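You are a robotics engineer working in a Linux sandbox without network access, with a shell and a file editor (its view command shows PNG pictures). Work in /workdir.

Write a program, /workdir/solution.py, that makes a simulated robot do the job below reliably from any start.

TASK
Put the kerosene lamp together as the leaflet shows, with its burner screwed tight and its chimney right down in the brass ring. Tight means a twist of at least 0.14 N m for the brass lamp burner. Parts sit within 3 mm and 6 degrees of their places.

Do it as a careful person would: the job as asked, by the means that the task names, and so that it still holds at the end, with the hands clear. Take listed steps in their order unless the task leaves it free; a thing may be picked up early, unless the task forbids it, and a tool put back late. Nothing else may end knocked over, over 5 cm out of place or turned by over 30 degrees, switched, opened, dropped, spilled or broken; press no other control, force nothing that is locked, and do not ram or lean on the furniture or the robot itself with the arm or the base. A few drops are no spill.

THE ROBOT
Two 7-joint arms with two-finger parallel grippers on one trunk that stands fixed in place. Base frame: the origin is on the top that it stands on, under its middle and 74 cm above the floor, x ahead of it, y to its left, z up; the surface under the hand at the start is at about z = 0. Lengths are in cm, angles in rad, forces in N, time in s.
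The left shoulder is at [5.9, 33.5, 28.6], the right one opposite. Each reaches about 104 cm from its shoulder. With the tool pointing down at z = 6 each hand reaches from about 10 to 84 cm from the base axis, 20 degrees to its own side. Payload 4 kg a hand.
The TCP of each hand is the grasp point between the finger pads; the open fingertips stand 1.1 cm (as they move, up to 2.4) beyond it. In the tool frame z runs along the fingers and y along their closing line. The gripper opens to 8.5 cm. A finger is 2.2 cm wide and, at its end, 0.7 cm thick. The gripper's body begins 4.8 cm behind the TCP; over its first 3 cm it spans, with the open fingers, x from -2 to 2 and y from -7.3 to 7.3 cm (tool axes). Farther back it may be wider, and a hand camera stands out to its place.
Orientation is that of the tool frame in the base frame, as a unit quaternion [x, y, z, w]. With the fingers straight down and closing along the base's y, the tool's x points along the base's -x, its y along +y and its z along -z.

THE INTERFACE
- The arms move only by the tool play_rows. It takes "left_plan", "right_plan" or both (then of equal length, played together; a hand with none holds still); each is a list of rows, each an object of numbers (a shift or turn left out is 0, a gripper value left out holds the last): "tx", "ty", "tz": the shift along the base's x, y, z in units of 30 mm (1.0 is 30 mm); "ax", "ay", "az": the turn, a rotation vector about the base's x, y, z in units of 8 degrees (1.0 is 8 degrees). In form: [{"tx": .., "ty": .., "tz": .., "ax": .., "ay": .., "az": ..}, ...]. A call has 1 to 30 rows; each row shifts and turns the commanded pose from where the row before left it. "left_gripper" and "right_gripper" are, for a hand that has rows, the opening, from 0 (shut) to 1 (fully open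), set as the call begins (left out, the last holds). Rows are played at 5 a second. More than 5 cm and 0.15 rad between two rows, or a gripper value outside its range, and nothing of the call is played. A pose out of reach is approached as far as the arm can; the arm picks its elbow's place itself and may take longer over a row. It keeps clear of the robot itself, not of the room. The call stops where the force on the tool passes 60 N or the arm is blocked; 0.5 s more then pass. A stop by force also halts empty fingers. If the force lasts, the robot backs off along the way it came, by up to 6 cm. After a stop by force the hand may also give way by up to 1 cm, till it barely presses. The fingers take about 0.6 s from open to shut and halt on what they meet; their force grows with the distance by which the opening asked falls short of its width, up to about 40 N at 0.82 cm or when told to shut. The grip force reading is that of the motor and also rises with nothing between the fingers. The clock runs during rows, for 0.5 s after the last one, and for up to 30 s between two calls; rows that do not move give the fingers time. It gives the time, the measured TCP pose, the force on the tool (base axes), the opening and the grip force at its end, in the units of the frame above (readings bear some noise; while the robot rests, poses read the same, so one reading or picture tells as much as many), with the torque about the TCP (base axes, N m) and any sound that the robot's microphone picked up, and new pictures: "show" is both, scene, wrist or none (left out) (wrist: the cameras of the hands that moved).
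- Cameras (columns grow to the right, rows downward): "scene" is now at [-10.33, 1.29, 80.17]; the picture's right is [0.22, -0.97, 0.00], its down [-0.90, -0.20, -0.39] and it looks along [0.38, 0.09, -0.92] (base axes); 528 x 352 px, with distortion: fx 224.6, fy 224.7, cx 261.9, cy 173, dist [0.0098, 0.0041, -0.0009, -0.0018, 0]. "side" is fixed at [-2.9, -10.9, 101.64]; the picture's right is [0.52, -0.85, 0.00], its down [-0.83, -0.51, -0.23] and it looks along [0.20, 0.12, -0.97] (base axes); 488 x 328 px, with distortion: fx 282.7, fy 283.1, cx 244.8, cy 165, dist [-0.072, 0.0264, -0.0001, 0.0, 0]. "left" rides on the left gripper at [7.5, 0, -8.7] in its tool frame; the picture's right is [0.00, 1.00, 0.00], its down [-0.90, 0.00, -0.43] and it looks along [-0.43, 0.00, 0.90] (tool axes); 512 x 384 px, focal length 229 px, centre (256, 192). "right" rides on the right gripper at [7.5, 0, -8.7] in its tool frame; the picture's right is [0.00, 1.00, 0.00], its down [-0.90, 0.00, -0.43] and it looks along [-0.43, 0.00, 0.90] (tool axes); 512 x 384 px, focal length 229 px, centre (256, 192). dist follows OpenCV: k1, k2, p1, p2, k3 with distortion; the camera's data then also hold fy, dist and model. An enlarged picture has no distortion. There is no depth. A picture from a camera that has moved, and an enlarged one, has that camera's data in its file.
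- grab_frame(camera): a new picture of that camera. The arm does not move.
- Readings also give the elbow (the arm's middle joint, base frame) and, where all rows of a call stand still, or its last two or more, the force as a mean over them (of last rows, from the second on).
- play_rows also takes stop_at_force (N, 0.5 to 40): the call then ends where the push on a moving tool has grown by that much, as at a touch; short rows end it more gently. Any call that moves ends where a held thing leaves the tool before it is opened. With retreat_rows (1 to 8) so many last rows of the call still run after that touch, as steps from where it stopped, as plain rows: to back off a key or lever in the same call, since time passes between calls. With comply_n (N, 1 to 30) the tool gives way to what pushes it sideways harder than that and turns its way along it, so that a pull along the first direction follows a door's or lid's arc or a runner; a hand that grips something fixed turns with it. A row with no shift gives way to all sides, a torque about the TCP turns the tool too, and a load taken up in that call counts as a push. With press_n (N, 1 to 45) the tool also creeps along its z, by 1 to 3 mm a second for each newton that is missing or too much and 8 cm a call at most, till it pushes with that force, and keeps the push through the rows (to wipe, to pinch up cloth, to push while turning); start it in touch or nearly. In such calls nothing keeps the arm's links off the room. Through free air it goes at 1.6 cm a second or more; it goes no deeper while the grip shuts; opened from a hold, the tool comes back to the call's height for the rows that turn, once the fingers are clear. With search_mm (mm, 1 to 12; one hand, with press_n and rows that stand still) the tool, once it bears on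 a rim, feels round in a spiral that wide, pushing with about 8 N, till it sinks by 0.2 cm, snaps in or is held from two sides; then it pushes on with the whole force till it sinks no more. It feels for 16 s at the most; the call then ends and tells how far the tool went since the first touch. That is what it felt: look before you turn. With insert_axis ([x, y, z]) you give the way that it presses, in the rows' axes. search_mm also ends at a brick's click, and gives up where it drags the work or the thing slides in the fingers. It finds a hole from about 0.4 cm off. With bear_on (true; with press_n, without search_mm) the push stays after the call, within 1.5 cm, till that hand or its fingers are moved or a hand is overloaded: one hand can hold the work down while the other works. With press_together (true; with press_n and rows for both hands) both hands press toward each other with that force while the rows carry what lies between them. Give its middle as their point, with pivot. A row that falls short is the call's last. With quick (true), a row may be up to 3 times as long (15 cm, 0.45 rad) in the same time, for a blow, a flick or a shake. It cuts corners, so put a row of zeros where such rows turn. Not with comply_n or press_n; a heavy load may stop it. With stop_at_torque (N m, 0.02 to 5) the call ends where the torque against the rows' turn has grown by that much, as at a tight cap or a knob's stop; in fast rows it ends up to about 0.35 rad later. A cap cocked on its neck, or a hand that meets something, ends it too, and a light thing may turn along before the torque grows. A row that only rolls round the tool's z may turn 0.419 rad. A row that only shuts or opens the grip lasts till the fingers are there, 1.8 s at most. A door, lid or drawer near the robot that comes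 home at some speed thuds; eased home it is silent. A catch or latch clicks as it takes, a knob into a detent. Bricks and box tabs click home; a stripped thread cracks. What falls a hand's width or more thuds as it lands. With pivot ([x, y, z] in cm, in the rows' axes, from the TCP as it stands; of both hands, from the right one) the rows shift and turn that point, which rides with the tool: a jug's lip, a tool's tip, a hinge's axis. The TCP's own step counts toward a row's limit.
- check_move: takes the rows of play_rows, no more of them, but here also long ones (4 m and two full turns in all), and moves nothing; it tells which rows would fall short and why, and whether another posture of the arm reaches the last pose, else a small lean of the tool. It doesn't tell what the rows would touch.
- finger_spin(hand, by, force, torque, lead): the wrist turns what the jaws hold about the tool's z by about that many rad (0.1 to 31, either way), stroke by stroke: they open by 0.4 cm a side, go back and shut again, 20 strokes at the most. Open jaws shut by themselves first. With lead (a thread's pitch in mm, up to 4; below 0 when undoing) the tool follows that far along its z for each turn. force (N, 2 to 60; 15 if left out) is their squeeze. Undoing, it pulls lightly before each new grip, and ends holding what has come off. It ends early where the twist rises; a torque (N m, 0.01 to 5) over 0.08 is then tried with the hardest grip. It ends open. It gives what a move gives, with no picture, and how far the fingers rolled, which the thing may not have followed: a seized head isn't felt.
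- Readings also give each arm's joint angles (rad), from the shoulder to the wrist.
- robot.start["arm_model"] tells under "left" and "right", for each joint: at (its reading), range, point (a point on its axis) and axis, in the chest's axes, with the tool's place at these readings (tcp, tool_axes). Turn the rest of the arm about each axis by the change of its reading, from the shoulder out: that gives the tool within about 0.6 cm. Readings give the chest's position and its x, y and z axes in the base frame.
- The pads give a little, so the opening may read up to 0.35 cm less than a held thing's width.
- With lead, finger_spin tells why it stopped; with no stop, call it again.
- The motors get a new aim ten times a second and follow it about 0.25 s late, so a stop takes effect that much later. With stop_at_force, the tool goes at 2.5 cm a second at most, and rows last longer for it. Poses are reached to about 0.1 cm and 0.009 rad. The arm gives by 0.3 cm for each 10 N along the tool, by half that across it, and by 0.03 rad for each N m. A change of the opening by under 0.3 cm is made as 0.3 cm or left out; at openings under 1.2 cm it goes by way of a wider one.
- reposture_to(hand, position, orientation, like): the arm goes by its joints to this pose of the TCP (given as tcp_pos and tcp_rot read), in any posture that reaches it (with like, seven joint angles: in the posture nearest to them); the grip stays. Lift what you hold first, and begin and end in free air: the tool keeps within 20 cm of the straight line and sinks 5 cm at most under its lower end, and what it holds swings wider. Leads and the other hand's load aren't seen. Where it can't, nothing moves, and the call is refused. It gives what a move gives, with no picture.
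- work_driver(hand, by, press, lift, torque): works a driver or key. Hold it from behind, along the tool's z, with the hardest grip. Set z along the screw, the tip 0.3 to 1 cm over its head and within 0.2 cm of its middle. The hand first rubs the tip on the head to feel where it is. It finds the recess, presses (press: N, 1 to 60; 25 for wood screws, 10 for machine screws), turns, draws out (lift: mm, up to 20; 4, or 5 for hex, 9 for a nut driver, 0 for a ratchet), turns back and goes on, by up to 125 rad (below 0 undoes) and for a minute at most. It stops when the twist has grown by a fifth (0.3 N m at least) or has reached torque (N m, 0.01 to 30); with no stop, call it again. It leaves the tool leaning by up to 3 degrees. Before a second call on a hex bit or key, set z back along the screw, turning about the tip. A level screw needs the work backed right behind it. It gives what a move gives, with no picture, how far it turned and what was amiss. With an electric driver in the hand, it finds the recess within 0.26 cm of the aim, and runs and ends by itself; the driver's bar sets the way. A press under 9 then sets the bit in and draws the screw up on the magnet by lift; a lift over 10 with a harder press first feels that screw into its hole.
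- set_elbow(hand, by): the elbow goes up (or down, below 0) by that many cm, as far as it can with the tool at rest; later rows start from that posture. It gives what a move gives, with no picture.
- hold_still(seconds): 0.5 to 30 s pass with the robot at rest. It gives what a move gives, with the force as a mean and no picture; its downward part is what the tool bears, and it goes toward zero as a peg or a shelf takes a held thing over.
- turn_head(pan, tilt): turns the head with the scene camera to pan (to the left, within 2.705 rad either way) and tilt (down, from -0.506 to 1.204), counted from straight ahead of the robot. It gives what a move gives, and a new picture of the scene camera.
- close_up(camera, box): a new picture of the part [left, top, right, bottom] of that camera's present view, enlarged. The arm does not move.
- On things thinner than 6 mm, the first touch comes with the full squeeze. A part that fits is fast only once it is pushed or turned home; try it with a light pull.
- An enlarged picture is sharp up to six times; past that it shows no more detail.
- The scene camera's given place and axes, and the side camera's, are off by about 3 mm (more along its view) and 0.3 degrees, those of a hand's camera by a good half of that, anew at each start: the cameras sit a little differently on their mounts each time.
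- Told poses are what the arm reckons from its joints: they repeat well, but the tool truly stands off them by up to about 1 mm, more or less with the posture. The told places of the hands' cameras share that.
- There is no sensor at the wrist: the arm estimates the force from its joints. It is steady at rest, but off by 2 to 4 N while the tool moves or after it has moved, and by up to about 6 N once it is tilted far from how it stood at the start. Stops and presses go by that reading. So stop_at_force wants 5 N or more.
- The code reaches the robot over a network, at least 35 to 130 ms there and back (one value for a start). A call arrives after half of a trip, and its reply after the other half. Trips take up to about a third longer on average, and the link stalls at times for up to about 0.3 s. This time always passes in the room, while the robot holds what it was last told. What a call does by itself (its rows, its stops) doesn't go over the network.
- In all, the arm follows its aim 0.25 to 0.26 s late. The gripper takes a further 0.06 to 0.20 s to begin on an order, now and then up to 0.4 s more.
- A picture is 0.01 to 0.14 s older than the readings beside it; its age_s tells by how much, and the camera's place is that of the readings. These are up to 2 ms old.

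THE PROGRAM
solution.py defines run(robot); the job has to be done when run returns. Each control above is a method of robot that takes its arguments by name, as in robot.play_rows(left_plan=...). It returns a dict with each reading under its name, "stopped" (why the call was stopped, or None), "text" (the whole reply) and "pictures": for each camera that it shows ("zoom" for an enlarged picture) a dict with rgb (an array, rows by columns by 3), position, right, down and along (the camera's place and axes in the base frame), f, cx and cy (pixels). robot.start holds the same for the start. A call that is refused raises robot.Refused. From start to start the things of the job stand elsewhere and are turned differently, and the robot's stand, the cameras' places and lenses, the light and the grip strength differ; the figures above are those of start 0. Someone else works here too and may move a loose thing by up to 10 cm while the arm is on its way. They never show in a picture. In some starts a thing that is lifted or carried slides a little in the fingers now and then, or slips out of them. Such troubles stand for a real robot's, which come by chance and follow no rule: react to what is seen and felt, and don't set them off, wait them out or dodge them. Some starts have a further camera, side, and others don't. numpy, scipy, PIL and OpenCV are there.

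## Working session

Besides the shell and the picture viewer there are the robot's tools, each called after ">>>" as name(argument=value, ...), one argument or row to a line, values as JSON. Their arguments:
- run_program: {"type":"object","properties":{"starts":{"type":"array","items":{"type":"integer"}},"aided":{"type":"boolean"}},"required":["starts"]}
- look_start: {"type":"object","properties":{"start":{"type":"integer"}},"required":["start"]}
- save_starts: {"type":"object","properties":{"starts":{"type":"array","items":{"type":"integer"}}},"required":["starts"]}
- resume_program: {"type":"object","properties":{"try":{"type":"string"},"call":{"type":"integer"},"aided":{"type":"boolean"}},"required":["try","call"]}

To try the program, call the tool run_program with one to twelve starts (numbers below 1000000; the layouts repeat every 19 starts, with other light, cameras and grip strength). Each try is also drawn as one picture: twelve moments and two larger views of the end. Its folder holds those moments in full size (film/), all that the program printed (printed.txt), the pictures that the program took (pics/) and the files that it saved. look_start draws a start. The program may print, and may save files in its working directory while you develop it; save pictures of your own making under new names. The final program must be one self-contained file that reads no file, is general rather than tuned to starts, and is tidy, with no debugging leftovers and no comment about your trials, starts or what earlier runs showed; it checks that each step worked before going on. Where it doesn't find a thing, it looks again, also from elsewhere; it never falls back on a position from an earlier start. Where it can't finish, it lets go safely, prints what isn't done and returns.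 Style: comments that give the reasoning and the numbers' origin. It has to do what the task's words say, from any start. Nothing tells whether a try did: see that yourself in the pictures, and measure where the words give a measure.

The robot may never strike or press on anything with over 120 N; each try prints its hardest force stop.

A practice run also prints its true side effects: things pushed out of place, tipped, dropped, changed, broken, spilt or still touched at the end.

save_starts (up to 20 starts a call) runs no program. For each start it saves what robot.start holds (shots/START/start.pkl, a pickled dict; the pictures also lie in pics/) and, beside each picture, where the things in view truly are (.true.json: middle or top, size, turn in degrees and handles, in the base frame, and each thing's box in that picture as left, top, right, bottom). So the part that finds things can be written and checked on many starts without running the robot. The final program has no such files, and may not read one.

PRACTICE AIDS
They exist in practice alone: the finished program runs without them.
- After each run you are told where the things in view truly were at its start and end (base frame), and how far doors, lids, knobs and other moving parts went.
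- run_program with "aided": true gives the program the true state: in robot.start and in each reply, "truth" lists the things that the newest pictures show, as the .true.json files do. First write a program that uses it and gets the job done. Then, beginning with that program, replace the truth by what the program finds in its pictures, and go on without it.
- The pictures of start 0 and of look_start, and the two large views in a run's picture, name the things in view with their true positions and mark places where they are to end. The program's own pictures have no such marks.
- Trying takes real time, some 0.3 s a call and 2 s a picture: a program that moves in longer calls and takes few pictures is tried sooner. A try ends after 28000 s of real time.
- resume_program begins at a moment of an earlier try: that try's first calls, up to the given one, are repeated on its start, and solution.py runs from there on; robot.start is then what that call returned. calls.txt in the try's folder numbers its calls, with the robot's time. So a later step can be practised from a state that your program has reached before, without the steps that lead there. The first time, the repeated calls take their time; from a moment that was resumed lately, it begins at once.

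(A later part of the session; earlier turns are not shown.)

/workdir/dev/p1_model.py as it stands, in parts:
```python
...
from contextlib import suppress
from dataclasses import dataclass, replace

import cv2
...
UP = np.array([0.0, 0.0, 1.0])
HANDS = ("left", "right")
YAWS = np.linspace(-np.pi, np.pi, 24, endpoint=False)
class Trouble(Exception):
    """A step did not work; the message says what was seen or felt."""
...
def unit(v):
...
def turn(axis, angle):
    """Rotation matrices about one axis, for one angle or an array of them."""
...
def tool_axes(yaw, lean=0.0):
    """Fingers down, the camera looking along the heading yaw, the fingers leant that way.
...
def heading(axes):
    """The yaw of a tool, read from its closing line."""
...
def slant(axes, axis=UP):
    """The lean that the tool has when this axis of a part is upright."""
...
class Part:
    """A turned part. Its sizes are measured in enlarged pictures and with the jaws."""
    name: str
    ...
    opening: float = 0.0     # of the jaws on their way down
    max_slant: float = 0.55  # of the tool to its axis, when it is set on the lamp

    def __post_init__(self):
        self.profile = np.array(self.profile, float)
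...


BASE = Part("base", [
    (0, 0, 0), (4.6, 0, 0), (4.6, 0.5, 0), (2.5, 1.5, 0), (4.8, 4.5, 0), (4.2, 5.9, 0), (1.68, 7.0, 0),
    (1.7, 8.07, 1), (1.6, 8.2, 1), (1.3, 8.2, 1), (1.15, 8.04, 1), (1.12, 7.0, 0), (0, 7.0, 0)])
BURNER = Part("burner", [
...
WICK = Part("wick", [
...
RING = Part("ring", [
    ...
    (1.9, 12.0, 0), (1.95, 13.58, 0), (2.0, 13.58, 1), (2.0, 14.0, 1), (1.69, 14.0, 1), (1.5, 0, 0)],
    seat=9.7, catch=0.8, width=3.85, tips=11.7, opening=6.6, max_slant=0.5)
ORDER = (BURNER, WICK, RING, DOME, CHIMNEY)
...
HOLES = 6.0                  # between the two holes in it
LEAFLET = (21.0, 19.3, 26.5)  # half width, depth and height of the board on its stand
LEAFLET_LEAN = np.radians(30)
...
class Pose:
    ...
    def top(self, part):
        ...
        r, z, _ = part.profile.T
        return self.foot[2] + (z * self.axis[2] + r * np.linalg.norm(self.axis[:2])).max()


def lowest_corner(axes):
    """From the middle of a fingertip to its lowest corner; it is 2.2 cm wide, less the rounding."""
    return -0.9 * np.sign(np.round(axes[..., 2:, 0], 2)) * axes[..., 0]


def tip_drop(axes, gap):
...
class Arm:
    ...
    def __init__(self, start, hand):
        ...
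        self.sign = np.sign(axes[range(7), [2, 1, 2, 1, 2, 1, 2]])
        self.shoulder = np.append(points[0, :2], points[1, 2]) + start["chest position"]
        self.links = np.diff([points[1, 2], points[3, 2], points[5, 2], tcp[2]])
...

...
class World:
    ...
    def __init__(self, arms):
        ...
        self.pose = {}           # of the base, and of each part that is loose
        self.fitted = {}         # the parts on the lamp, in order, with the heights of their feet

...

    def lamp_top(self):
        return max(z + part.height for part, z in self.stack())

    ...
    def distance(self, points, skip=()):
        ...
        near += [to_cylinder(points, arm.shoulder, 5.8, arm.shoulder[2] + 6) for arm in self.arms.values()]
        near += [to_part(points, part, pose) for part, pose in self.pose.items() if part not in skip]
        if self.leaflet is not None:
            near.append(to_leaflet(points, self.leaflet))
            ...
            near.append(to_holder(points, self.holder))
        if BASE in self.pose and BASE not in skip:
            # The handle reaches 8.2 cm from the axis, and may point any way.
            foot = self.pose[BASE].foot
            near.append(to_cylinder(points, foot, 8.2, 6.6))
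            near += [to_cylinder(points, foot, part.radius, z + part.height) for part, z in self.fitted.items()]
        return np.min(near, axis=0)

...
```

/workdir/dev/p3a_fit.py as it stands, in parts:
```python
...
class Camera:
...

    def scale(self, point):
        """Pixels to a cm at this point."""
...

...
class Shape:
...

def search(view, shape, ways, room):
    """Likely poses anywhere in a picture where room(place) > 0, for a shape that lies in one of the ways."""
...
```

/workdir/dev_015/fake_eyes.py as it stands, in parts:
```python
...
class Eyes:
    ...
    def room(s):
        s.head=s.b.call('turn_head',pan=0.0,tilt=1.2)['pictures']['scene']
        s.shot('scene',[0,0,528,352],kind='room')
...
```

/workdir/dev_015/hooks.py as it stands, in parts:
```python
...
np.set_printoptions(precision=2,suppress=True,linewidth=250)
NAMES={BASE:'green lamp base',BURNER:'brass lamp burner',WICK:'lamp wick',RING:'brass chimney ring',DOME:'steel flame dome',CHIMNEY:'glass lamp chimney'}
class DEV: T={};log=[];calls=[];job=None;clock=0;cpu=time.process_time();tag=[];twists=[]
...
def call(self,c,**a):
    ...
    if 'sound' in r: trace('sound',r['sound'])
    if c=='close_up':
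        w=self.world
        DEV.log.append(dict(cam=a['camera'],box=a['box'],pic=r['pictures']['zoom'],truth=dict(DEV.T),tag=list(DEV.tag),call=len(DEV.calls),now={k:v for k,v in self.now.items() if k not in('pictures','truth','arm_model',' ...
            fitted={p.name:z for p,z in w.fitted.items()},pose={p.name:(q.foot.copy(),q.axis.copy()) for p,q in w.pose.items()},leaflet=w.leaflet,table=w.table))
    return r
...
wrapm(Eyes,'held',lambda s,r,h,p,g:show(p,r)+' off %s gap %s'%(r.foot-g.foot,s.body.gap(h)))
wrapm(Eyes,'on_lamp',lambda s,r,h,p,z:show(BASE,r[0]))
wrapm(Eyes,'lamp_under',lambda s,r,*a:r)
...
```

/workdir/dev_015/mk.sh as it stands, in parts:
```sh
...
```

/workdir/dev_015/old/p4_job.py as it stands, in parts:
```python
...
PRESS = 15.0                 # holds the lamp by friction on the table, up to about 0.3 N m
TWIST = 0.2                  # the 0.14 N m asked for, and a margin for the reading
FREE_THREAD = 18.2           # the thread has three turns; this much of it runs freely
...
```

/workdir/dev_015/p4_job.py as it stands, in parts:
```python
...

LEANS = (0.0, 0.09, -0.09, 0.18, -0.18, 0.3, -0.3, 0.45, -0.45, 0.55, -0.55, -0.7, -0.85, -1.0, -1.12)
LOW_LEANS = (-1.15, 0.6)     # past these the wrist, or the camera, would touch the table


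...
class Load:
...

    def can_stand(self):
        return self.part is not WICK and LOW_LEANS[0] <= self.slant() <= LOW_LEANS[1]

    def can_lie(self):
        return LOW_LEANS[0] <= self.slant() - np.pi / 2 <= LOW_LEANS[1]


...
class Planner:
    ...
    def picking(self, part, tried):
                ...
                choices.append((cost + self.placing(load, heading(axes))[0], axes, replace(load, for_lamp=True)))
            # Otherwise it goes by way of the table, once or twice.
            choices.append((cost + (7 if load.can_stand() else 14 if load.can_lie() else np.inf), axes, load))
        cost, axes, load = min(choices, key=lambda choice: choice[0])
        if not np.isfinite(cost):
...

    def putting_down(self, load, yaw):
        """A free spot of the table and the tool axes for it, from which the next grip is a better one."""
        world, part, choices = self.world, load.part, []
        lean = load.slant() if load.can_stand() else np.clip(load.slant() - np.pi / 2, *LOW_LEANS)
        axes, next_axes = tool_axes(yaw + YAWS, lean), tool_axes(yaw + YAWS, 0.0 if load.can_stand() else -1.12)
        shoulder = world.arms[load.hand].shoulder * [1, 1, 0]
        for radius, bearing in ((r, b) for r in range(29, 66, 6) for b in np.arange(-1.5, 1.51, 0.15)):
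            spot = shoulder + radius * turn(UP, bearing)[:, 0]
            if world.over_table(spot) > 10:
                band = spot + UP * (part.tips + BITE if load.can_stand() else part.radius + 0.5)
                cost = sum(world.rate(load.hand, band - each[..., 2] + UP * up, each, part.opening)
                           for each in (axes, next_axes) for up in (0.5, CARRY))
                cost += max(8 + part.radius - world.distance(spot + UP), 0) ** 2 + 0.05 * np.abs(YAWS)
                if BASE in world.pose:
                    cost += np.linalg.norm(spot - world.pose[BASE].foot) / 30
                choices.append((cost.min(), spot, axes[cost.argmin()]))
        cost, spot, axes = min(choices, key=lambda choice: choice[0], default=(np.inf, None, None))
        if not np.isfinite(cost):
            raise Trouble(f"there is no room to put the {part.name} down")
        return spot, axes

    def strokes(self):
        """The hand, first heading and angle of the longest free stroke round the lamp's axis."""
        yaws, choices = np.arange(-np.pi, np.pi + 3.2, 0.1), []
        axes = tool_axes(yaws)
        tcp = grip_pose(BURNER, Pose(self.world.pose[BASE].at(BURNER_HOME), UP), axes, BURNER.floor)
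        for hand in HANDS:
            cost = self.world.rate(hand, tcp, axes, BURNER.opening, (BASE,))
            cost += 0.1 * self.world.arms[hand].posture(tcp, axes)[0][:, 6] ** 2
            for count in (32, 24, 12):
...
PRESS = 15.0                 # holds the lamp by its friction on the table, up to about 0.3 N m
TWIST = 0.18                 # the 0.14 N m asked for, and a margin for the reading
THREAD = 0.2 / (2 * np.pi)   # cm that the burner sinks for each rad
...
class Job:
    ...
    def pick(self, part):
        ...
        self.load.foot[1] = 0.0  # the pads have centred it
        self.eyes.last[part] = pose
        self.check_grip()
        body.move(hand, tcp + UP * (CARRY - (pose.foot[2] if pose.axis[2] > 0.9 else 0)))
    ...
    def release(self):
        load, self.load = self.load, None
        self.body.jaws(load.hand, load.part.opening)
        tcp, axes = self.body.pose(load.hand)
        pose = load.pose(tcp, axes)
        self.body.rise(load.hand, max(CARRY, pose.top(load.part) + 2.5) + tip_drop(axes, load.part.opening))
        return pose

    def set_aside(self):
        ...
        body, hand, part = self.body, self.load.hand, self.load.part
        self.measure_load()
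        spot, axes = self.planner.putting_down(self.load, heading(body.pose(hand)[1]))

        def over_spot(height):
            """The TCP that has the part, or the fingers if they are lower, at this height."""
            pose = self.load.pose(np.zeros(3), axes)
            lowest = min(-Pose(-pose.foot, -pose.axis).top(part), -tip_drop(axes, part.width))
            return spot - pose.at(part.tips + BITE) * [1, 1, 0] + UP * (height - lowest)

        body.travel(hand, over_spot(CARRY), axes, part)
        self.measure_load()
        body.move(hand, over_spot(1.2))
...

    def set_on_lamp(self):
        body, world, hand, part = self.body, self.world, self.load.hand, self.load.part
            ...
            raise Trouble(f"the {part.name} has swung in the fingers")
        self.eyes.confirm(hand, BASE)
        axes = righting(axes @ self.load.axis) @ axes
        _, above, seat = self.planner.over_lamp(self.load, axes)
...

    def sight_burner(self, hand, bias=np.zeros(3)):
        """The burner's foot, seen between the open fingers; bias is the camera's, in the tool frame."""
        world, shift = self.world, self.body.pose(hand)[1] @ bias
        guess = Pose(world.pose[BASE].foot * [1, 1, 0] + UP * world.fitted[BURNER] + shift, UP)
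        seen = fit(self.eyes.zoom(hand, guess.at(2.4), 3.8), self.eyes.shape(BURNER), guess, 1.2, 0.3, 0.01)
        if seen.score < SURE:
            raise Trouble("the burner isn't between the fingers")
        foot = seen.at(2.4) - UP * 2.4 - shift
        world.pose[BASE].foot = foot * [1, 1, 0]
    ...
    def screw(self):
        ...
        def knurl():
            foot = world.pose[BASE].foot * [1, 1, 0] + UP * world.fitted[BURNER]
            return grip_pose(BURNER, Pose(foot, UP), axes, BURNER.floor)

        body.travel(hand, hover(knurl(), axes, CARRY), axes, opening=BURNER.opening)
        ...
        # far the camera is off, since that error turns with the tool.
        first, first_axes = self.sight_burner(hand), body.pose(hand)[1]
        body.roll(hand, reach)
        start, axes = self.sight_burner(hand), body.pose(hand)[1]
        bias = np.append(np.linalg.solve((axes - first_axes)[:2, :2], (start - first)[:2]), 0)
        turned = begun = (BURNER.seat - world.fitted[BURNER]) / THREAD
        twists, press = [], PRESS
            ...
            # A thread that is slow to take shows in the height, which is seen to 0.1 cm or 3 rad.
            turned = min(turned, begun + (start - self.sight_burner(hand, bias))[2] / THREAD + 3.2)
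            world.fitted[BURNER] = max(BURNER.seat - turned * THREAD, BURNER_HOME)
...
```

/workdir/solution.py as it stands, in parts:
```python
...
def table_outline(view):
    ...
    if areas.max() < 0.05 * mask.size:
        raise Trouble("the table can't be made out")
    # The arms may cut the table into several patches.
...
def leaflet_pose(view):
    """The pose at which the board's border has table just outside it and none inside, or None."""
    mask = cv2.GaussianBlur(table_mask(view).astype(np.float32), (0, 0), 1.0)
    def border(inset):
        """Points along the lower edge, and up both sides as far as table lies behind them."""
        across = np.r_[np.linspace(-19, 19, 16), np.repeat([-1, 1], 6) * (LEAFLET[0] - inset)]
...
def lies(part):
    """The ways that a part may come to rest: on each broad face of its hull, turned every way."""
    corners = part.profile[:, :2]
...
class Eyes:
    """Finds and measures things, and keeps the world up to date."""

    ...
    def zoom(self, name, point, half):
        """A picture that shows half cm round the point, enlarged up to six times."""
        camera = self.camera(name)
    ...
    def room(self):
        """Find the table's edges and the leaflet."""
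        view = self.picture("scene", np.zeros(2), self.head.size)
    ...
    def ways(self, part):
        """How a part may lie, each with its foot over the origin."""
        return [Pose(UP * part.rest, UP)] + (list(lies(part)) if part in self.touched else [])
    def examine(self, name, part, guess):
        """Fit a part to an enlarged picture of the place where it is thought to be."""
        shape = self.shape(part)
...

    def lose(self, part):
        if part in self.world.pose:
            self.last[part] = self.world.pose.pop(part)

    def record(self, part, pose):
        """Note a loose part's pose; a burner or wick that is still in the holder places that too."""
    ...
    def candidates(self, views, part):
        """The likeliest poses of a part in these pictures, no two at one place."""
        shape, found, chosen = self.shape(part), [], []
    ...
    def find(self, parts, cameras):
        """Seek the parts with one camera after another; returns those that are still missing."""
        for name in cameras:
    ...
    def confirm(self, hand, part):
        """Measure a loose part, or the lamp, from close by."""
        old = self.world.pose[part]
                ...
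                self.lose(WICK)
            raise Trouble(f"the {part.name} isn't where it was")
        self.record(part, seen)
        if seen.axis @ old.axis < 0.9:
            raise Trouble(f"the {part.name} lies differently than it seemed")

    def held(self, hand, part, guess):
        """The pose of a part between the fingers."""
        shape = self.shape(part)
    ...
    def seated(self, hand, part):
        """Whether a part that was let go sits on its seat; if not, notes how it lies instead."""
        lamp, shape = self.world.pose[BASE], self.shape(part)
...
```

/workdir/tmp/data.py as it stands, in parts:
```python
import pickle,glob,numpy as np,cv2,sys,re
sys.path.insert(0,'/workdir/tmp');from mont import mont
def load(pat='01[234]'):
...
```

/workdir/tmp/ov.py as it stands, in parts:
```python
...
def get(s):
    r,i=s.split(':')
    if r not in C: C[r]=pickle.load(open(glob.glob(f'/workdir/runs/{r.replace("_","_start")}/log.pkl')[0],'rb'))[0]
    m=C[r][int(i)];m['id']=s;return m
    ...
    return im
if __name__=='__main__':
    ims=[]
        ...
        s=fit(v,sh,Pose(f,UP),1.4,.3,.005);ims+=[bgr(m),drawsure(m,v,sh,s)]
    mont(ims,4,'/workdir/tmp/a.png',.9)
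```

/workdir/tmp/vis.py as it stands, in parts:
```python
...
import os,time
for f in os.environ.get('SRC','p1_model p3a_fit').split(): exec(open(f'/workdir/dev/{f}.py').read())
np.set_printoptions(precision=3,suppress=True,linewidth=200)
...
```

```bash
cd /workdir && python3 - <<'EOF'
def sub(f,a,b):
    s=open(f).read(); assert s.count(a)==1,(f,a,s.count(a)); open(f,'w').write(s.replace(a,b))
f='dev/p1_model.py'
sub(f,'from dataclasses import dataclass, replace\n','from copy import copy\nfrom dataclasses import dataclass, replace\n')
sub(f,'''    max_slant: float = 0.55  # of the tool to its axis, when it is set on the lamp
''','''    max_slant: float = 0.55  # of the tool to its axis, when it is set on the lamp
    leans: tuple = (-1.2, 0.68)  # past these the wrist, or the camera, would touch the table beside it
''')
sub(f,'opening=6.6, max_slant=0.5)','opening=6.6, max_slant=0.5, leans=(-1.5, 1.2))')
sub(f,'''LEAFLET = (21.0''','''HANDLE = (8.2, 6.6)          # the base's handle may point any way: its reach from the axis, and its height
LEAFLET = (21.0''')
sub(f,'''        return self.foot[2] + (z * self.axis[2] + r * np.linalg.norm(self.axis[:2])).max()
''','''        return self.foot[2] + (z * self.axis[2] + r * np.linalg.norm(self.axis[:2])).max()

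    def bottom(self, part):
        return -Pose(-self.foot, -self.axis).top(part)

    def tilt(self):
        return np.arccos(np.clip(self.axis[2], -1, 1))
''')
sub(f,'''        self.fitted = {}  ''','''        self.lost = {}           # where those that are missing were last; they may still be there
        self.fitted = {}  ''')
sub(f,'''    def lamp_top(self):''','''    def lose(self, part):
        if part in self.pose:
            self.lost[part] = self.pose.pop(part)

    def lamp_top(self):''')
sub(f,'''        near += [to_part(points, part, pose) for part, pose in self.pose.items() if part not in skip]
''','''        poses = {part: pose for part, pose in {**self.lost, **self.pose}.items() if part not in skip}
        near += [to_part(points, part, pose) for part, pose in poses.items()]
''')
sub(f,'''        if BASE in self.pose and BASE not in skip:
            # The handle reaches 8.2 cm from the axis, and may point any way.
            foot = self.pose[BASE].foot
            near.append(to_cylinder(points, foot, 8.2, 6.6))
            near += [to_cylinder(points, foot, part.radius, z + part.height) for part, z in self.fitted.items()]
''','''        if BASE in poses:
            sizes = [(part.radius, z + part.height) for part, z in self.fitted.items()] + [HANDLE]
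            near += [to_cylinder(points, poses[BASE].foot, *size) for size in sizes if size not in skip]
''')
f='dev/p3a_fit.py'
s=open(f).read();s=s[:s.index('def search(')]+'''def search(view, shape, ways, mask):
    """Likely poses of a shape that lies in one of the ways, going by the edges within a mask."""
    view, found = copy(view), []
    view.edges = [edges * mask for edges in view.edges]
    # The shape looks much the same over 8 degrees of view, so slide it within cells of that size.
    columns, rows = (np.linspace(0, n, int(n / (0.14 * view.f)) + 2).astype(int) for n in view.size)
    for left, right in zip(columns, columns[1:]):
        for top, bottom in zip(rows, rows[1:]):
            pixel = np.array([left + right, top + bottom]) / 2
            guesses = [view.put(way, shape.middle, pixel) for way in ways]
            scale = view.scale(guesses[0].at(shape.middle))
            # Under 5 pixels to a cm is too coarse, and under 1 cm2 of mask too little.
            if scale > 5 and mask[top:bottom, left:right].sum() > scale ** 2:
                found += best_first(slide(view, shape, guess, 0.077 * view.f / scale) for guess in guesses)[:5]
    return found
''';open(f,'w').write(s)
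sub(f,'''    def scale(self, point):''','''    def put(self, pose, height, pixel):
        """The pose, shifted level until the point at this height on its axis shows at the pixel."""
        point = pose.at(height)
        return Pose(pose.foot + self.at_height(pixel, point[2]) - point, pose.axis)

    def scale(self, point):''')
EOF
cat > dev/p3b_eyes.py <<'EOF'


# ---------------------------------------------------------------- looking

SURE = 0.42                  # a part that is there bears out 0.5 to 0.9 of its edges, clutter under 0.4
CERTAIN = 0.58               # of a shape that may lie any way, clutter can bear out up to 0.55
# Large and distinct parts are sought first, so that small shapes aren't fitted to their details.
SOUGHT = (BASE, RING, CHIMNEY, DOME, BURNER, WICK)
IN_FRONT = np.mgrid[10:34:2, -24:25:2, 0:1].reshape(3, -1).T  # places that are mostly bare table


def table_mask(view, bare=IN_FRONT):
    """The pixels that have the hue which the table has at most of these places."""
    hue = np.log(cv2.GaussianBlur(view.rgb, (0, 0), 0.8) + 8)
    hue -= hue.mean(2, keepdims=True)
    u, v = view.project(bare).astype(int).T
    table = np.median(hue[v, u], axis=0)
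    return np.linalg.norm(hue - table, axis=2) < 0.4 * np.linalg.norm(table)


def table_outline(view):
    mask = cv2.morphologyEx(table_mask(view).astype(np.uint8), cv2.MORPH_OPEN, np.ones((5, 5)))
    _, labels, stats, _ = cv2.connectedComponentsWithStats(mask)
    areas = stats[:, cv2.CC_STAT_AREA] * (np.arange(len(stats)) > 0)
    if areas.max() < 0.05 * mask.size:
        raise Trouble("the table can't be made out")
    # The arms may cut the table into several patches.
    pixels = np.argwhere((areas > 0.03 * areas.max())[labels])[:, ::-1]
    return cv2.convexHull(view.at_height(pixels, 0.0)[:, :2].astype(np.float32))


def leaflet_pose(view):
    """The pose at which the board's border has table just outside it and none inside, or None."""
    mask = cv2.GaussianBlur(table_mask(view).astype(np.float32), (0, 0), 1.0)

    def border(inset):
        """Points along the lower edge, and up both sides as far as table lies behind them."""
        across = np.r_[np.linspace(-19, 19, 16), np.repeat([-1, 1], 6) * (LEAFLET[0] - inset)]
        up = np.r_[[inset] * 16, np.tile(np.linspace(2, 13, 6), 2)]
        return np.c_[up * np.sin(LEAFLET_LEAN), across, up * np.cos(LEAFLET_LEAN)]

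    def best(poses, inset):
        points = np.r_[border(-inset), border(inset)] @ np.swapaxes(turn(UP, poses[:, 2]), 1, 2)
        u, v = np.moveaxis(view.project(points + poses[:, None] * [1, 1, 0]), -1, 0)
        around, within = np.split(ndimage.map_coordinates(mask, [v, u], order=1), 2, axis=1)
        scores = (around * (1 - within)).mean(1)
        return poses[scores.argmax()], scores.max()

    pose, _ = best(np.mgrid[12:76:2.0, -60:61:2.0, -1.4:1.41:0.1].reshape(3, -1).T, 2.0)
    pose, score = best(pose + np.mgrid[-3:3.1:0.4, -3:3.1:0.4, -0.14:0.15:0.02].reshape(3, -1).T, 0.7)
    return pose if score > 0.4 else None


def lies(part):
    """The ways that a part may come to rest: on each broad face of its hull, turned every way."""
    corners = part.profile[:, :2]
    hull = cv2.convexHull(np.r_[corners, corners * [-1, 1]].astype(np.float32))[:, 0].astype(float)
    for a, b in zip(hull, np.roll(hull, -1, axis=0)):
        out, up = unit(np.array([b[1] - a[1], a[0] - b[0]]))
        if out > -0.01 and np.linalg.norm(b - a) > max(1.0, 0.2 * part.height):
            # From one heading to the next, its ends move by 0.45 cm.
            count = int(2 * np.pi * out * max(part.radius, part.height / 2) / 0.45) + 1
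            for axis in turn(UP, np.arange(count) * 2 * np.pi / count) @ [out, 0, -up]:
                yield Pose(UP * (a @ [out, up]), axis)


class Eyes:
    """Finds and measures things, and keeps the world up to date."""

    def __init__(self, body, world):
        self.body, self.world = body, world
        self.mounts = {}         # each hand's camera, in its tool frame
        for hand in HANDS:
            camera, (tcp, axes) = Camera.of(body.robot.start["pictures"][hand]), body.pose(hand)
            self.mounts[hand] = replace(camera, origin=(camera.origin - tcp) @ axes, axes=camera.axes @ axes)
        # A camera sits up to 0.4 cm off its told place. What it sees of things at known heights
        # shows by how much; this is kept in the tool frame, with the number of such looks.
        self.error = {hand: np.zeros(3) for hand in HANDS}
        self.looks = dict.fromkeys(HANDS, 0)
        # Tilted fully down, the head sees the whole table.
        self.head = Camera.of(body.call("turn_head", pan=0.0, tilt=1.2)["pictures"]["scene"])
        self.touched = set()     # parts that may lie any way

    def camera(self, name):
        if name == "scene":
            return self.head
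        mount, (tcp, axes) = self.mounts[name], self.body.pose(name)
        return replace(mount, origin=tcp + axes @ mount.origin, axes=mount.axes @ axes.T)

    def picture(self, name, corner, size):
        box = np.round([*corner, *(corner + size)]).astype(int).tolist()
        picture = self.body.call("close_up", camera=name, box=box)["pictures"]["zoom"]
        error = self.body.pose(name)[1] @ self.error[name] if name in HANDS else np.zeros(3)
        return View({**picture, "position": picture["position"] - error})

    def zoom(self, name, point, half):
        """A picture that shows half cm round the point, enlarged up to six times."""
        camera = self.camera(name)
        size = camera.size * np.clip(2 * half * camera.scale(point) / camera.size[1], 1 / 6, 1)
        return self.picture(name, np.clip(camera.project(point) - size / 2, 0, camera.size - size), size)

    def tiles(self, name):
        """Overlapping pictures of the table within reach, at about 8 pixels to a cm."""
        camera = self.camera(name)
        ground = np.mgrid[-10:71:5, -80:81:5, 0:1].reshape(3, -1).T
        pixels = camera.project(ground[[self.world.over_table(place) > 0 for place in ground]])
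        pixels, size = pixels[camera.shows(pixels)], camera.size / (3 if name == "scene" else 2)
        if not len(pixels):
            return []
        low = np.clip(pixels.min(0) - 10, 0, camera.size - size)
        high = np.clip(pixels.max(0) + 10 - size, low, camera.size - size)
        columns, rows = (np.linspace(a, b, int(np.ceil((b - a) / (0.85 * n))) + 1) for a, b, n in zip(low, high, size))
        return [self.picture(name, np.array([u, v]), size) for u in columns for v in rows]

    def room(self):
        """Find the table's edges and the leaflet."""
        view = self.picture("scene", np.zeros(2), self.head.size)
        self.world.table, leaflet = table_outline(view), leaflet_pose(view)
        if leaflet is not None:
            self.world.leaflet = leaflet

    def shape(self, part, over=()):
        """The lamp is known by its widest brass part; over are further parts that may hide that."""
        if part is not BASE:
            return Shape(part)
        widest = max(self.world.fitted.items(), key=lambda fitted: fitted[0].radius, default=(BASE, 0.0))
        return Shape(*widest, [*self.world.stack(), *over])

    def ways(self, part):
        """How a part may lie, each with its foot over the origin."""
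        return [Pose(UP * part.rest, UP)] + (list(lies(part)) if part in self.touched else [])

    def examine(self, name, part, guess):
        """Fit a part to an enlarged picture of the place where it is thought to be."""
        shape, holder, touched = self.shape(part), self.world.holder, part in self.touched
        middle = guess.at(shape.middle if part is BASE else 0.6 * part.height)
        view = self.zoom(name, middle, shape.radius + (1.5 if part is BASE else 0.3 * part.height + 1.3 + touched))
        # A wick stands loosely in its hole; the others stand true.
        seen = fit(view, shape, guess, 1.4, 0.3, 0.05 if part is WICK or touched else 0.005)
        if touched and seen.score < 0.75:
            pixel, ways = view.project(guess.at(shape.middle)), self.ways(part)
            if holder is not None and to_holder(middle, holder) < 3:
                ways += [Pose(way.foot + UP * HOLDER[2], way.axis) for way in ways[1:]]
            guesses = [view.put(way, shape.middle, pixel) for way in ways]
            seen = best_first([seen, identify(view, shape, guesses, 2.5, 0.4)])[0]
        if not touched and part is not WICK:
            seen = Pose(seen.at(shape.middle) - UP * shape.middle, UP, seen.score)
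        return seen

    def record(self, part, pose):
        """Note a loose part's pose; a wick that is still in the holder places that too."""
        world = self.world
        if part not in self.touched:
            pose.foot[2] = part.rest
        elif abs(pose.bottom(part)) < 0.6:
            pose.foot[2] -= pose.bottom(part)
        world.pose[part] = pose
        world.lost.pop(part, None)
        if part is WICK and WICK not in self.touched:
            if BURNER in world.pose and BURNER not in self.touched:
                way = np.arctan2(*(pose.foot - world.pose[BURNER].foot)[1::-1])
            else:
                way = 0.0 if world.holder is None else world.holder[2]
            world.holder = np.append(pose.foot[:2] - HOLES / 2 * turn(UP, way)[:2, 0], way)

    def unexplained(self, view):
        """A mask of the pixels at and round things on the table that aren't accounted for."""
        world, step = self.world, 12
        pixels = np.moveaxis(np.mgrid[step // 2:view.size[1] - 1:step, step // 2:view.size[0] - 1:step][::-1], 0, -1)
        ground = view.at_height(pixels, 0.0)
        sight = unit(ground - view.origin)
        rays = ground[..., None, :] - sight[..., None, :] * np.arange(0, 36, 1.5)[:, None]
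        free = world.distance(rays, (HOLDER, HANDLE, *world.lost)).min(-1) > 0
        free &= np.apply_along_axis(world.over_table, -1, view.at_height(pixels, 2.0)) > -1
        for hand in HANDS:
            centres, radii = self.body.whole_arm(hand, self.body.joints(hand))
            ahead = sight @ (centres - view.origin).T
            free &= ((ahead < radii) | (((centres - view.origin) ** 2).sum(1) - ahead ** 2 > radii ** 2)).all(-1)
        if not free.any():
            return np.zeros(view.size[::-1], np.uint8)
        things = ~table_mask(view, ground[free]) * cv2.resize(free.astype(np.uint8), view.size.tolist())
        # The joints between the table's planks are too thin to stay.
        return cv2.dilate(cv2.morphologyEx(things, cv2.MORPH_OPEN, np.ones((3, 3))), np.ones((9, 9)))

    def candidates(self, views, part):
        """The likeliest poses of a part in these pictures, no two at one place."""
        shape, found, chosen = self.shape(part), [], []
        for view in views:
            found += search(view, shape, self.ways(part), self.unexplained(view))
        if part is WICK and BURNER in self.world.pose and BURNER not in self.touched:
            burner = self.world.pose[BURNER].foot
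            found = [pose for pose in found if abs(np.linalg.norm((pose.foot - burner)[:2]) - HOLES) < 1.5]
        for pose in best_first(found):
            if all(np.linalg.norm(pose.at(shape.middle) - old.at(shape.middle)) > 2.5 for old in chosen):
                chosen.append(pose)
        return [pose for pose in chosen[:4] if pose.score > 0.3]

    def find(self, parts, cameras):
        """Seek the parts with one camera after another; returns those that are still missing."""
        for name in cameras:
            views = None
            for part in (part for part in parts if part not in self.world.pose):
                camera, old = self.camera(name), self.world.lost.get(part)
                in_view = old and camera.shows(camera.project(old.at(part.height / 2)))
                seen = [self.examine(name, part, old)] if in_view else []
                good = 0.7 if part in self.touched else 0.55
                if not seen or seen[0].score < good:
                    views = self.tiles(name) if views is None else views
                    for guess in self.candidates(views, part):
                        if not any(pose.score > good for pose in seen):
                            seen.append(self.examine(name, part, guess))
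                if seen and best_first(seen)[0].score > (CERTAIN if part in self.touched else SURE):
                    self.record(part, best_first(seen)[0])
        return [part for part in parts if part not in self.world.pose]

    def confirm(self, hand, part):
        """Measure a loose part, or the lamp, from close by."""
        world, old = self.world, self.world.pose[part]
        seen = self.examine(hand, part, old)
        if seen.score < SURE + 0.08 * (part in self.touched):
            world.lose(part)
            if part is BURNER and WICK not in self.touched:  # the holder may have gone with it
                world.lose(WICK)
            raise Trouble(f"the {part.name} isn't where it was")
        if part not in self.touched:
            self.looks[hand] += 1
            self.error[hand] += self.body.pose(hand)[1][2] * (seen.foot[2] - part.rest) / self.looks[hand]
        self.record(part, seen)
        if seen.axis @ old.axis < 0.9:
            raise Trouble(f"the {part.name} lies differently than it seemed")

    def held(self, hand, part, guess):
        """The pose of a part between the fingers."""
        shape = self.shape(part)
        view = self.zoom(hand, guess.at(0.6 * part.height), part.radius + 0.25 * part.height + 1.0)
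        seen = fit(view, shape, guess, 0.7, 0.3, 0.04)
        if seen.score < 0.62:  # it may have slid, or swung about the closing line
            band, closing = guess.at(part.tips + BITE), self.body.pose(hand)[1][:, 1]
            guesses = [Pose(band + depth * unit(band - view.origin) + swing @ (guess.foot - band), swing @ guess.axis)
                       for depth in np.arange(-1.8, 1.9, 0.6) for swing in turn(closing, np.arange(-0.6, 0.61, 0.06))]
            seen = best_first([seen, identify(view, shape, guesses, 2.0, 0.4)])[0]
        return seen

    def on_lamp(self, hand, shape):
        """A shape that belongs on the lamp's axis, fitted to a picture; and that picture."""
        lamp = self.world.pose[BASE]
        view = self.zoom(hand, lamp.at(shape.middle), shape.radius + 2.5)
        return fit(view, shape, lamp, 0.6, 0.3, 0.03), view

    def lamp_under(self, hand, part, height):
        """Whether the lamp is under a part that is held at this height; the fingers hide much of it."""
        return self.on_lamp(hand, self.shape(BASE, [(part, height)]))[0].score > 0.33

    def seated(self, hand, part):
        """Whether a part that was let go sits on its seat; if not, notes how it lies instead."""
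        world, shape = self.world, Shape(part, part.seat, self.world.stack())
        lamp, (seen, view) = world.pose[BASE], self.on_lamp(hand, shape)

        def sits(pose):
            # A part that is caught on a rim stands 0.6 cm high or more, or leans by over 0.1 rad.
            off = pose.at(shape.middle) - lamp.at(shape.middle)
            return pose.score > SURE and abs(off[2]) < 0.4 and np.hypot(*off[:2]) < 0.7 and pose.tilt() < 0.07

        if not sits(seen) or seen.score < 0.6:
            axes = [UP] + [unit(axis) for tilt in (0.12, 0.25) for axis in turn(UP, YAWS[::2]) @ [tilt, 0, 1]]
            guesses = [Pose(lamp.at(part.seat + up) - axis * part.seat, axis) for up in (0, 0.7, 1.4) for axis in axes]
            seen = best_first([seen, identify(view, shape, guesses, 1.5, 0.4)])[0]
        if sits(seen):
            return True
        (world.pose if seen.score > CERTAIN else world.lost)[part] = Pose(seen.at(part.seat), seen.axis)
        return False
EOF
python3 - <<'EOF'
def sub(f,a,b):
    s=open(f).read(); assert s.count(a)==1,(f,a,s.count(a)); open(f,'w').write(s.replace(a,b))
f='/workdir/dev/p4_job.py'
sub(f,'''LEANS = (0.0, 0.09, -0.09, 0.18, -0.18, 0.3, -0.3, 0.45, -0.45, 0.55, -0.55, -0.7, -0.85, -1.0, -1.12)
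LOW_LEANS = (-1.15, 0.6)     # past these the wrist, or the camera, would touch the table
''','''LEANS = (0.0, 0.09, -0.09, 0.18, -0.18, 0.3, -0.3, 0.45, -0.45, 0.55, -0.55, 0.68, -0.7, -0.85, -1.0, -1.15)
''')
sub(f,'''    def can_stand(self):
        return self.part is not WICK and LOW_LEANS[0] <= self.slant() <= LOW_LEANS[1]

    def can_lie(self):
        return LOW_LEANS[0] <= self.slant() - np.pi / 2 <= LOW_LEANS[1]
''','''    def lean_down(self):
        """The lean to put it on the table with: as near to upright as may be, but a wick lying."""
        lying = np.sign(self.slant()) * np.pi / 2 if self.part is WICK else 0.0
        return np.clip(self.slant() - lying, *self.part.leans)
''')
sub(f,'''            # Otherwise it goes by way of the table, once or twice.
            choices.append((cost + (7 if load.can_stand() else 14 if load.can_lie() else np.inf), axes, load))
''','''            # Otherwise it goes by way of the table; twice, if it lies upside down.
            choices.append((cost + 7 + 0.5 * abs(load.slant()) + 12 * abs(load.slant() - load.lean_down()), axes, load))
''')
s=open(f).read();a=s.index('    def putting_down(');b=s.index('    def strokes(')
s=s[:a]+'''    def putting_down(self, load, yaw):
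        """The TCP and tool axes that set a load on a free spot, where the next grip is a better one."""
        world, part, choices = self.world, load.part, []
        axes = tool_axes(yaw + YAWS, load.lean_down())
        hung, tilt = load.pose(np.zeros(3), axes), abs(load.slant() - load.lean_down())
        lowest = min(load.pose(np.zeros(3), axes[0]).bottom(part), -tip_drop(axes[0], part.width))
        # If it is left lying, the next grip has to come from beyond its top.
        next_axes = tool_axes(yaw + YAWS) if tilt < 0.5 else tool_axes(np.arctan2(*hung.axis.T[1::-1]), -1.0)
        shoulder = world.arms[load.hand].shoulder * [1, 1, 0]
        for radius, bearing in ((r, b) for r in range(29, 78, 6) for b in np.arange(-1.5, 1.51, 0.15)):
            spot = shoulder + radius * turn(UP, bearing)[:, 0]
            if world.over_table(spot) > 12:  # it may roll
                tcp = spot - hung.at(part.height / 2) * [1, 1, 0] - UP * lowest
                cost = sum(world.rate(load.hand, tcp + UP * up, axes, part.opening)
                           + np.minimum(world.rate(load.hand, tcp + UP * up, next_axes, part.opening), 3)
                           for up in (0.5, CARRY))
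                size = max(part.radius, np.sin(tilt) * part.height / 2)
                cost += max(8 + size - world.distance(spot + UP), 0) ** 2 + 0.05 * np.abs(YAWS)
                cost += np.linalg.norm(spot - {**world.lost, **world.pose}[BASE].foot) / 30
                choices.append((cost.min(), tcp[cost.argmin()], axes[cost.argmin()]))
        cost, tcp, axes = min(choices, key=lambda choice: choice[0], default=(np.inf, None, None))
        if not np.isfinite(cost):
            raise Trouble(f"there is no room to put the {part.name} down")
        return tcp, axes

'''+s[b:]
a=s.index('        self.measure_load()\n        spot, axes = self.planner.putting_down');b=s.index('    def set_on_lamp(')
s=s[:a]+'''        self.measure_load()
        tcp, axes = self.planner.putting_down(self.load, heading(body.pose(hand)[1]))
        body.travel(hand, tcp + UP * CARRY, axes, part)
        self.measure_load()
        low = min(self.load.pose(tcp, axes).bottom(part), tcp[2] - tip_drop(axes, part.width))
        body.move(hand, tcp + UP * (1.2 - low))
        body.feel(hand, -2.2 * UP, 0.2)
        self.world.lost[part] = self.release()
        self.tried = []

'''+s[b:]
open(f,'w').write(s)
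sub(f,'''        self.eyes.last[part] = pose
''','')
sub(f,'''    def sight_burner(self, hand, bias=np.zeros(3)):
        """The burner's foot, seen between the open fingers; bias is the camera's, in the tool frame."""
        world, shift = self.world, self.body.pose(hand)[1] @ bias
        guess = Pose(world.pose[BASE].foot * [1, 1, 0] + UP * world.fitted[BURNER] + shift, UP)
''','''    def sight_burner(self, hand):
        """The burner's foot, seen between the open fingers."""
        world = self.world
        guess = Pose(world.pose[BASE].at(world.fitted[BURNER]), UP)
''')
sub(f,'foot = seen.at(2.4) - UP * 2.4 - shift','foot = seen.at(2.4) - UP * 2.4')
sub(f,'''            foot = world.pose[BASE].foot * [1, 1, 0] + UP * world.fitted[BURNER]
            return grip_pose(BURNER, Pose(foot, UP), axes, BURNER.floor)
''','''            return grip_pose(BURNER, Pose(world.pose[BASE].at(world.fitted[BURNER]), UP), axes, BURNER.floor)
''')
sub(f,'''        self.eyes.confirm(hand, BASE)
        body.move(hand, knurl() + UP * 3.6''','''        if self.eyes.on_lamp(hand, Shape(BASE))[0].score > 0.7:  # the neck is bare
            world.lost[BURNER] = Pose(world.pose[BASE].at(world.fitted.pop(BURNER)), UP)
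            raise Trouble("the burner has come off the lamp")
        self.eyes.confirm(hand, BASE)
        body.move(hand, knurl() + UP * 3.6''')
sub(f,'''        bias = np.append(np.linalg.solve((axes - first_axes)[:2, :2], (start - first)[:2]), 0)
''','''        self.eyes.error[hand][:2] += np.linalg.solve((axes - first_axes)[:2, :2], (start - first)[:2])
''')
s=open(f).read().replace('self.sight_burner(hand, bias)','self.sight_burner(hand)');open(f,'w').write(s)
sub(f,'TWIST = 0.18 ','TWIST = 0.2  ')
sub(f,'''            load, self.load = self.load, None
            self.body.jaws(load.hand, load.part.opening)
        elif''','''            load, self.load = self.load, None
            self.body.jaws(load.hand, load.part.opening)
            # The first place to look for it is right below, on the lamp or on the table.
            below = load.pose(*self.body.pose(load.hand)).foot * [1, 1, 0]
            on_lamp = BASE in self.world.pose and np.linalg.norm(below - self.world.pose[BASE].foot) < 2
            self.world.lost[load.part] = Pose(below + UP * load.part.seat * on_lamp, UP)
        elif''')
sub(f,'''        for hand in HANDS:
            self.body.rise(hand, 42)
        self.eyes.room()''','''        for hand, arm in self.world.arms.items():
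            tcp, axes = self.body.pose(hand)
            # An arm that is nearly stretched has to draw in as it rises.
            places = np.append(tcp[:2], 42) + np.outer(np.arange(0, 20, 2), unit((arm.shoulder - tcp) * [1, 1, 0]))
            self.body.move(hand, places[np.minimum(arm.posture(places, axes)[1], 0.05).argmax()])
        self.eyes.room()''')
h='/workdir/dev/hooks.py'
sub(h,"wrapm(Eyes,'on_lamp',lambda s,r,h,p,z:show(BASE,r[0]))","wrapm(Eyes,'on_lamp',lambda s,r,h,p:show(BASE,r[0]))")
sub(h,"pose={p.name:(q.foot.copy(),q.axis.copy()) for p,q in w.pose.items()},","pose={p.name:(q.foot.copy(),q.axis.copy()) for p,q in w.pose.items()},lost={p.name:(q.foot.copy(),q.axis.copy()) for p,q in w.lost.items()},holder=w.holder,")
EOF
dev/mk.sh p1_model.py p2_body.py p3a_fit.py p3b_eyes.py p4_job.py
cat > tmp/e2.py <<'EOF'
import sys,os;os.environ['SRC']='p1_model p2_body p3a_fit p3b_eyes'
sys.path.insert(0,'/workdir/tmp')
from data import *
import time
for f in os.environ['SRC'].split(): exec(open(f'/workdir/dev/{f}.py').read())
np.set_printoptions(precision=2,suppress=True,linewidth=200)
NAMES={BASE:'green lamp base',BURNER:'brass lamp burner',WICK:'lamp wick',RING:'brass chimney ring',DOME:'steel flame dome',CHIMNEY:'glass lamp chimney'}
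PN={p.name:p for p in NAMES}
def tmid(m,part):
    t=m['truth'][NAMES[part]];c=np.array(t['centre'],float)
    if part is BASE: c[:2]+=1.7*np.array([np.cos(np.radians(t['yaw'])),np.sin(np.radians(t['yaw']))])
    return c
def logs(r): return pickle.load(open(glob.glob(f'/workdir/runs/{r.replace("_","_start")}/log.pkl')[0],'rb'))[0]
def eyes(r,m,poses=True):
    s=pickle.load(open(f'/workdir/shots/{int(r.split("_")[1])%19}/start.pkl','rb'))
    w=World({h:Arm(s,h) for h in HANDS});w.table=m['table'];w.leaflet=m['leaflet'];w.holder=m.get('holder')
    if poses: w.pose={PN[k]:Pose(*v) for k,v in m['pose'].items()};w.fitted={PN[k]:z for k,z in m['fitted'].items()};w.lost={PN[k]:Pose(*v) for k,v in m.get('lost',{}).items()}
    b=Body.__new__(Body);b.world=w;b.now=m['now'];e=Eyes.__new__(Eyes);e.body=b;e.world=w;e.touched=set();return e
def masked(e,v):
    k=e.unexplained(v);im=v.picture['rgb'][:,:,::-1].copy();im[k==0]//=3;return im
if __name__=='__main__':
    for r in range(19,31):
        r=f'015_{r}';L=logs(r);T=[m for m in L[:9] if m['tag'][-1][0]=='tiles'];e=eyes(r,T[0],False);V=[View(m['pic']) for m in T];o=[];t0=time.time()
        if r=='015_22':mont([masked(e,v) for v in V],3,'/workdir/tmp/a.png')
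        for p in SOUGHT:
            c=e.candidates(V,p);t=tmid(T[-1],p);o.append(p.name+' '+','.join('%.2f%s'%(q.score,'*' if np.linalg.norm(q.at(p.height/2)-t)<1.5 else '') for q in c))
            e.record(p,Pose(t-UP*p.height/2,UP))
        print(r,' | '.join(o),'%.1fs'%(time.time()-t0))
    L=logs('015_25');ims=[]
    for a,b in ((51,60),(107,113),(118,122),(127,131),(147,151)):
        e=eyes('015_25',L[a]);e.touched={CHIMNEY};V=[View(m['pic']) for m in L[a:b]];t0=time.time();c=e.candidates(V,CHIMNEY);t=tmid(L[b],CHIMNEY)
        print(a,t,[('%.2f'%q.score,(q.at(7)-t).round(0)) for q in c],'%.1fs'%(time.time()-t0));ims+=[masked(e,v) for v in V]
    mont(ims,6,'/workdir/tmp/b.png',.6)
EOF
cd tmp && python3 e2.py
```

```text
015_19 base 0.86*,0.64,0.52,0.51 | ring 0.88*,0.45,0.39,0.39 | chimney 0.66*,0.32 | dome 0.50,0.43*,0.31,0.31 | burner 0.59*,0.30 | wick 0.55*,0.33 1.7s
015_20 base 0.87*,0.57,0.53,0.50 | ring 0.88*,0.44,0.37,0.34 | chimney 0.64*,0.31 | dome 0.49,0.42*,0.38,0.35 | burner 0.58*,0.36 | wick 0.63*,0.34 1.5s
015_21 base 0.82*,0.66,0.56,0.55 | ring 0.89*,0.45,0.41,0.40 | chimney 0.67* | dome 0.52,0.47*,0.36,0.30 | burner 0.59* | wick 0.48*,0.35 1.8s
015_22 base 0.88*,0.56,0.53,0.53 | ring 0.86*,0.44,0.39,0.38 | chimney 0.64*,0.31 | dome 0.50,0.36,0.33,0.32* | burner 0.59*,0.34 | wick 0.61* 1.8s
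015_23 base 0.85*,0.63,0.55,0.50 | ring 0.90*,0.50,0.43,0.41 | chimney 0.71*,0.41,0.36 | dome 0.56*,0.52,0.36,0.32 | burner 0.62*,0.35 | wick 0.59*,0.39 2.0s
015_24 base 0.90*,0.59,0.56,0.54 | ring 0.89*,0.46,0.40,0.33 | chimney 0.73*,0.39 | dome 0.51,0.45*,0.34,0.32 | burner 0.62*,0.31 | wick 0.60* 1.6s
015_25 base 0.87*,0.62,0.61,0.56 | ring 0.89*,0.48,0.44,0.43 | chimney 0.72*,0.33,0.33 | dome 0.49,0.40*,0.35,0.35 | burner 0.59*,0.34,0.33,0.30 | wick 0.52* 1.8s
015_26 base 0.89*,0.69,0.55,0.52 | ring 0.91*,0.45,0.43,0.40 | chimney 0.71*,0.31 | dome 0.46,0.39*,0.34,0.33 | burner 0.61*,0.31 | wick 0.49* 1.7s
015_27 base 0.85*,0.59,0.57,0.57 | ring 0.88*,0.46,0.40,0.39 | chimney 0.69*,0.40 | dome 0.52,0.47*,0.35,0.31 | burner 0.55*,0.34 | wick 0.61* 1.6s
015_28 base 0.90*,0.60,0.59,0.39 | ring 0.86*,0.42,0.31 | chimney 0.43*,0.30 | dome 0.54,0.43*,0.34,0.32 | burner 0.63*,0.31 | wick 0.47* 1.9s
015_29 base 0.88*,0.62,0.55,0.48 | ring 0.87*,0.47,0.41,0.38 | chimney 0.68*,0.37 | dome 0.51,0.44*,0.33,0.32 | burner 0.58*,0.30 | wick 0.58* 1.6s
015_30 base 0.89*,0.59,0.47,0.30 | ring 0.88*,0.34,0.33 | chimney 0.62* | dome 0.34 | burner 0.34 | wick 0.42* 1.5s
51 [ 31.4 -38.2   3.2] [('0.49', array([1., 2., 4.])), ('0.45', array([-2.,  1.,  4.])), ('0.39', array([-2., -1.,  4.])), ('0.39', array([-3.,  4.,  4.]))] 27.9s
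107 [ 31.4 -38.2   3.2] [('0.69', array([0., 0., 0.])), ('0.60', array([-1.,  2.,  1.])), ('0.53', array([-2., 70.,  0.])), ('0.49', array([-3.,  4.,  4.]))] 27.7s
118 [ 56.8 -20.6   3.2] [('0.51', array([ 1., -1.,  4.])), ('0.44', array([-2., -1.,  4.])), ('0.41', array([-0.,  2.,  4.])), ('0.40', array([ 1., -0.,  0.]))] 21.5s
127 [ 53.  -21.7   3.2] [('0.48', array([2., 1., 4.])), ('0.46', array([-3.,  2.,  4.])), ('0.41', array([ 0., -5.,  4.])), ('0.41', array([-0.,  4.,  4.]))] 25.4s
147 [ 56.9 -20.2   3.2] [('0.56', array([ 1., -0.,  4.])), ('0.40', array([ -0., -28.,   0.])), ('0.39', array([1., 3., 4.])), ('0.36', array([-2.,  2.,  4.]))] 19.8s
```

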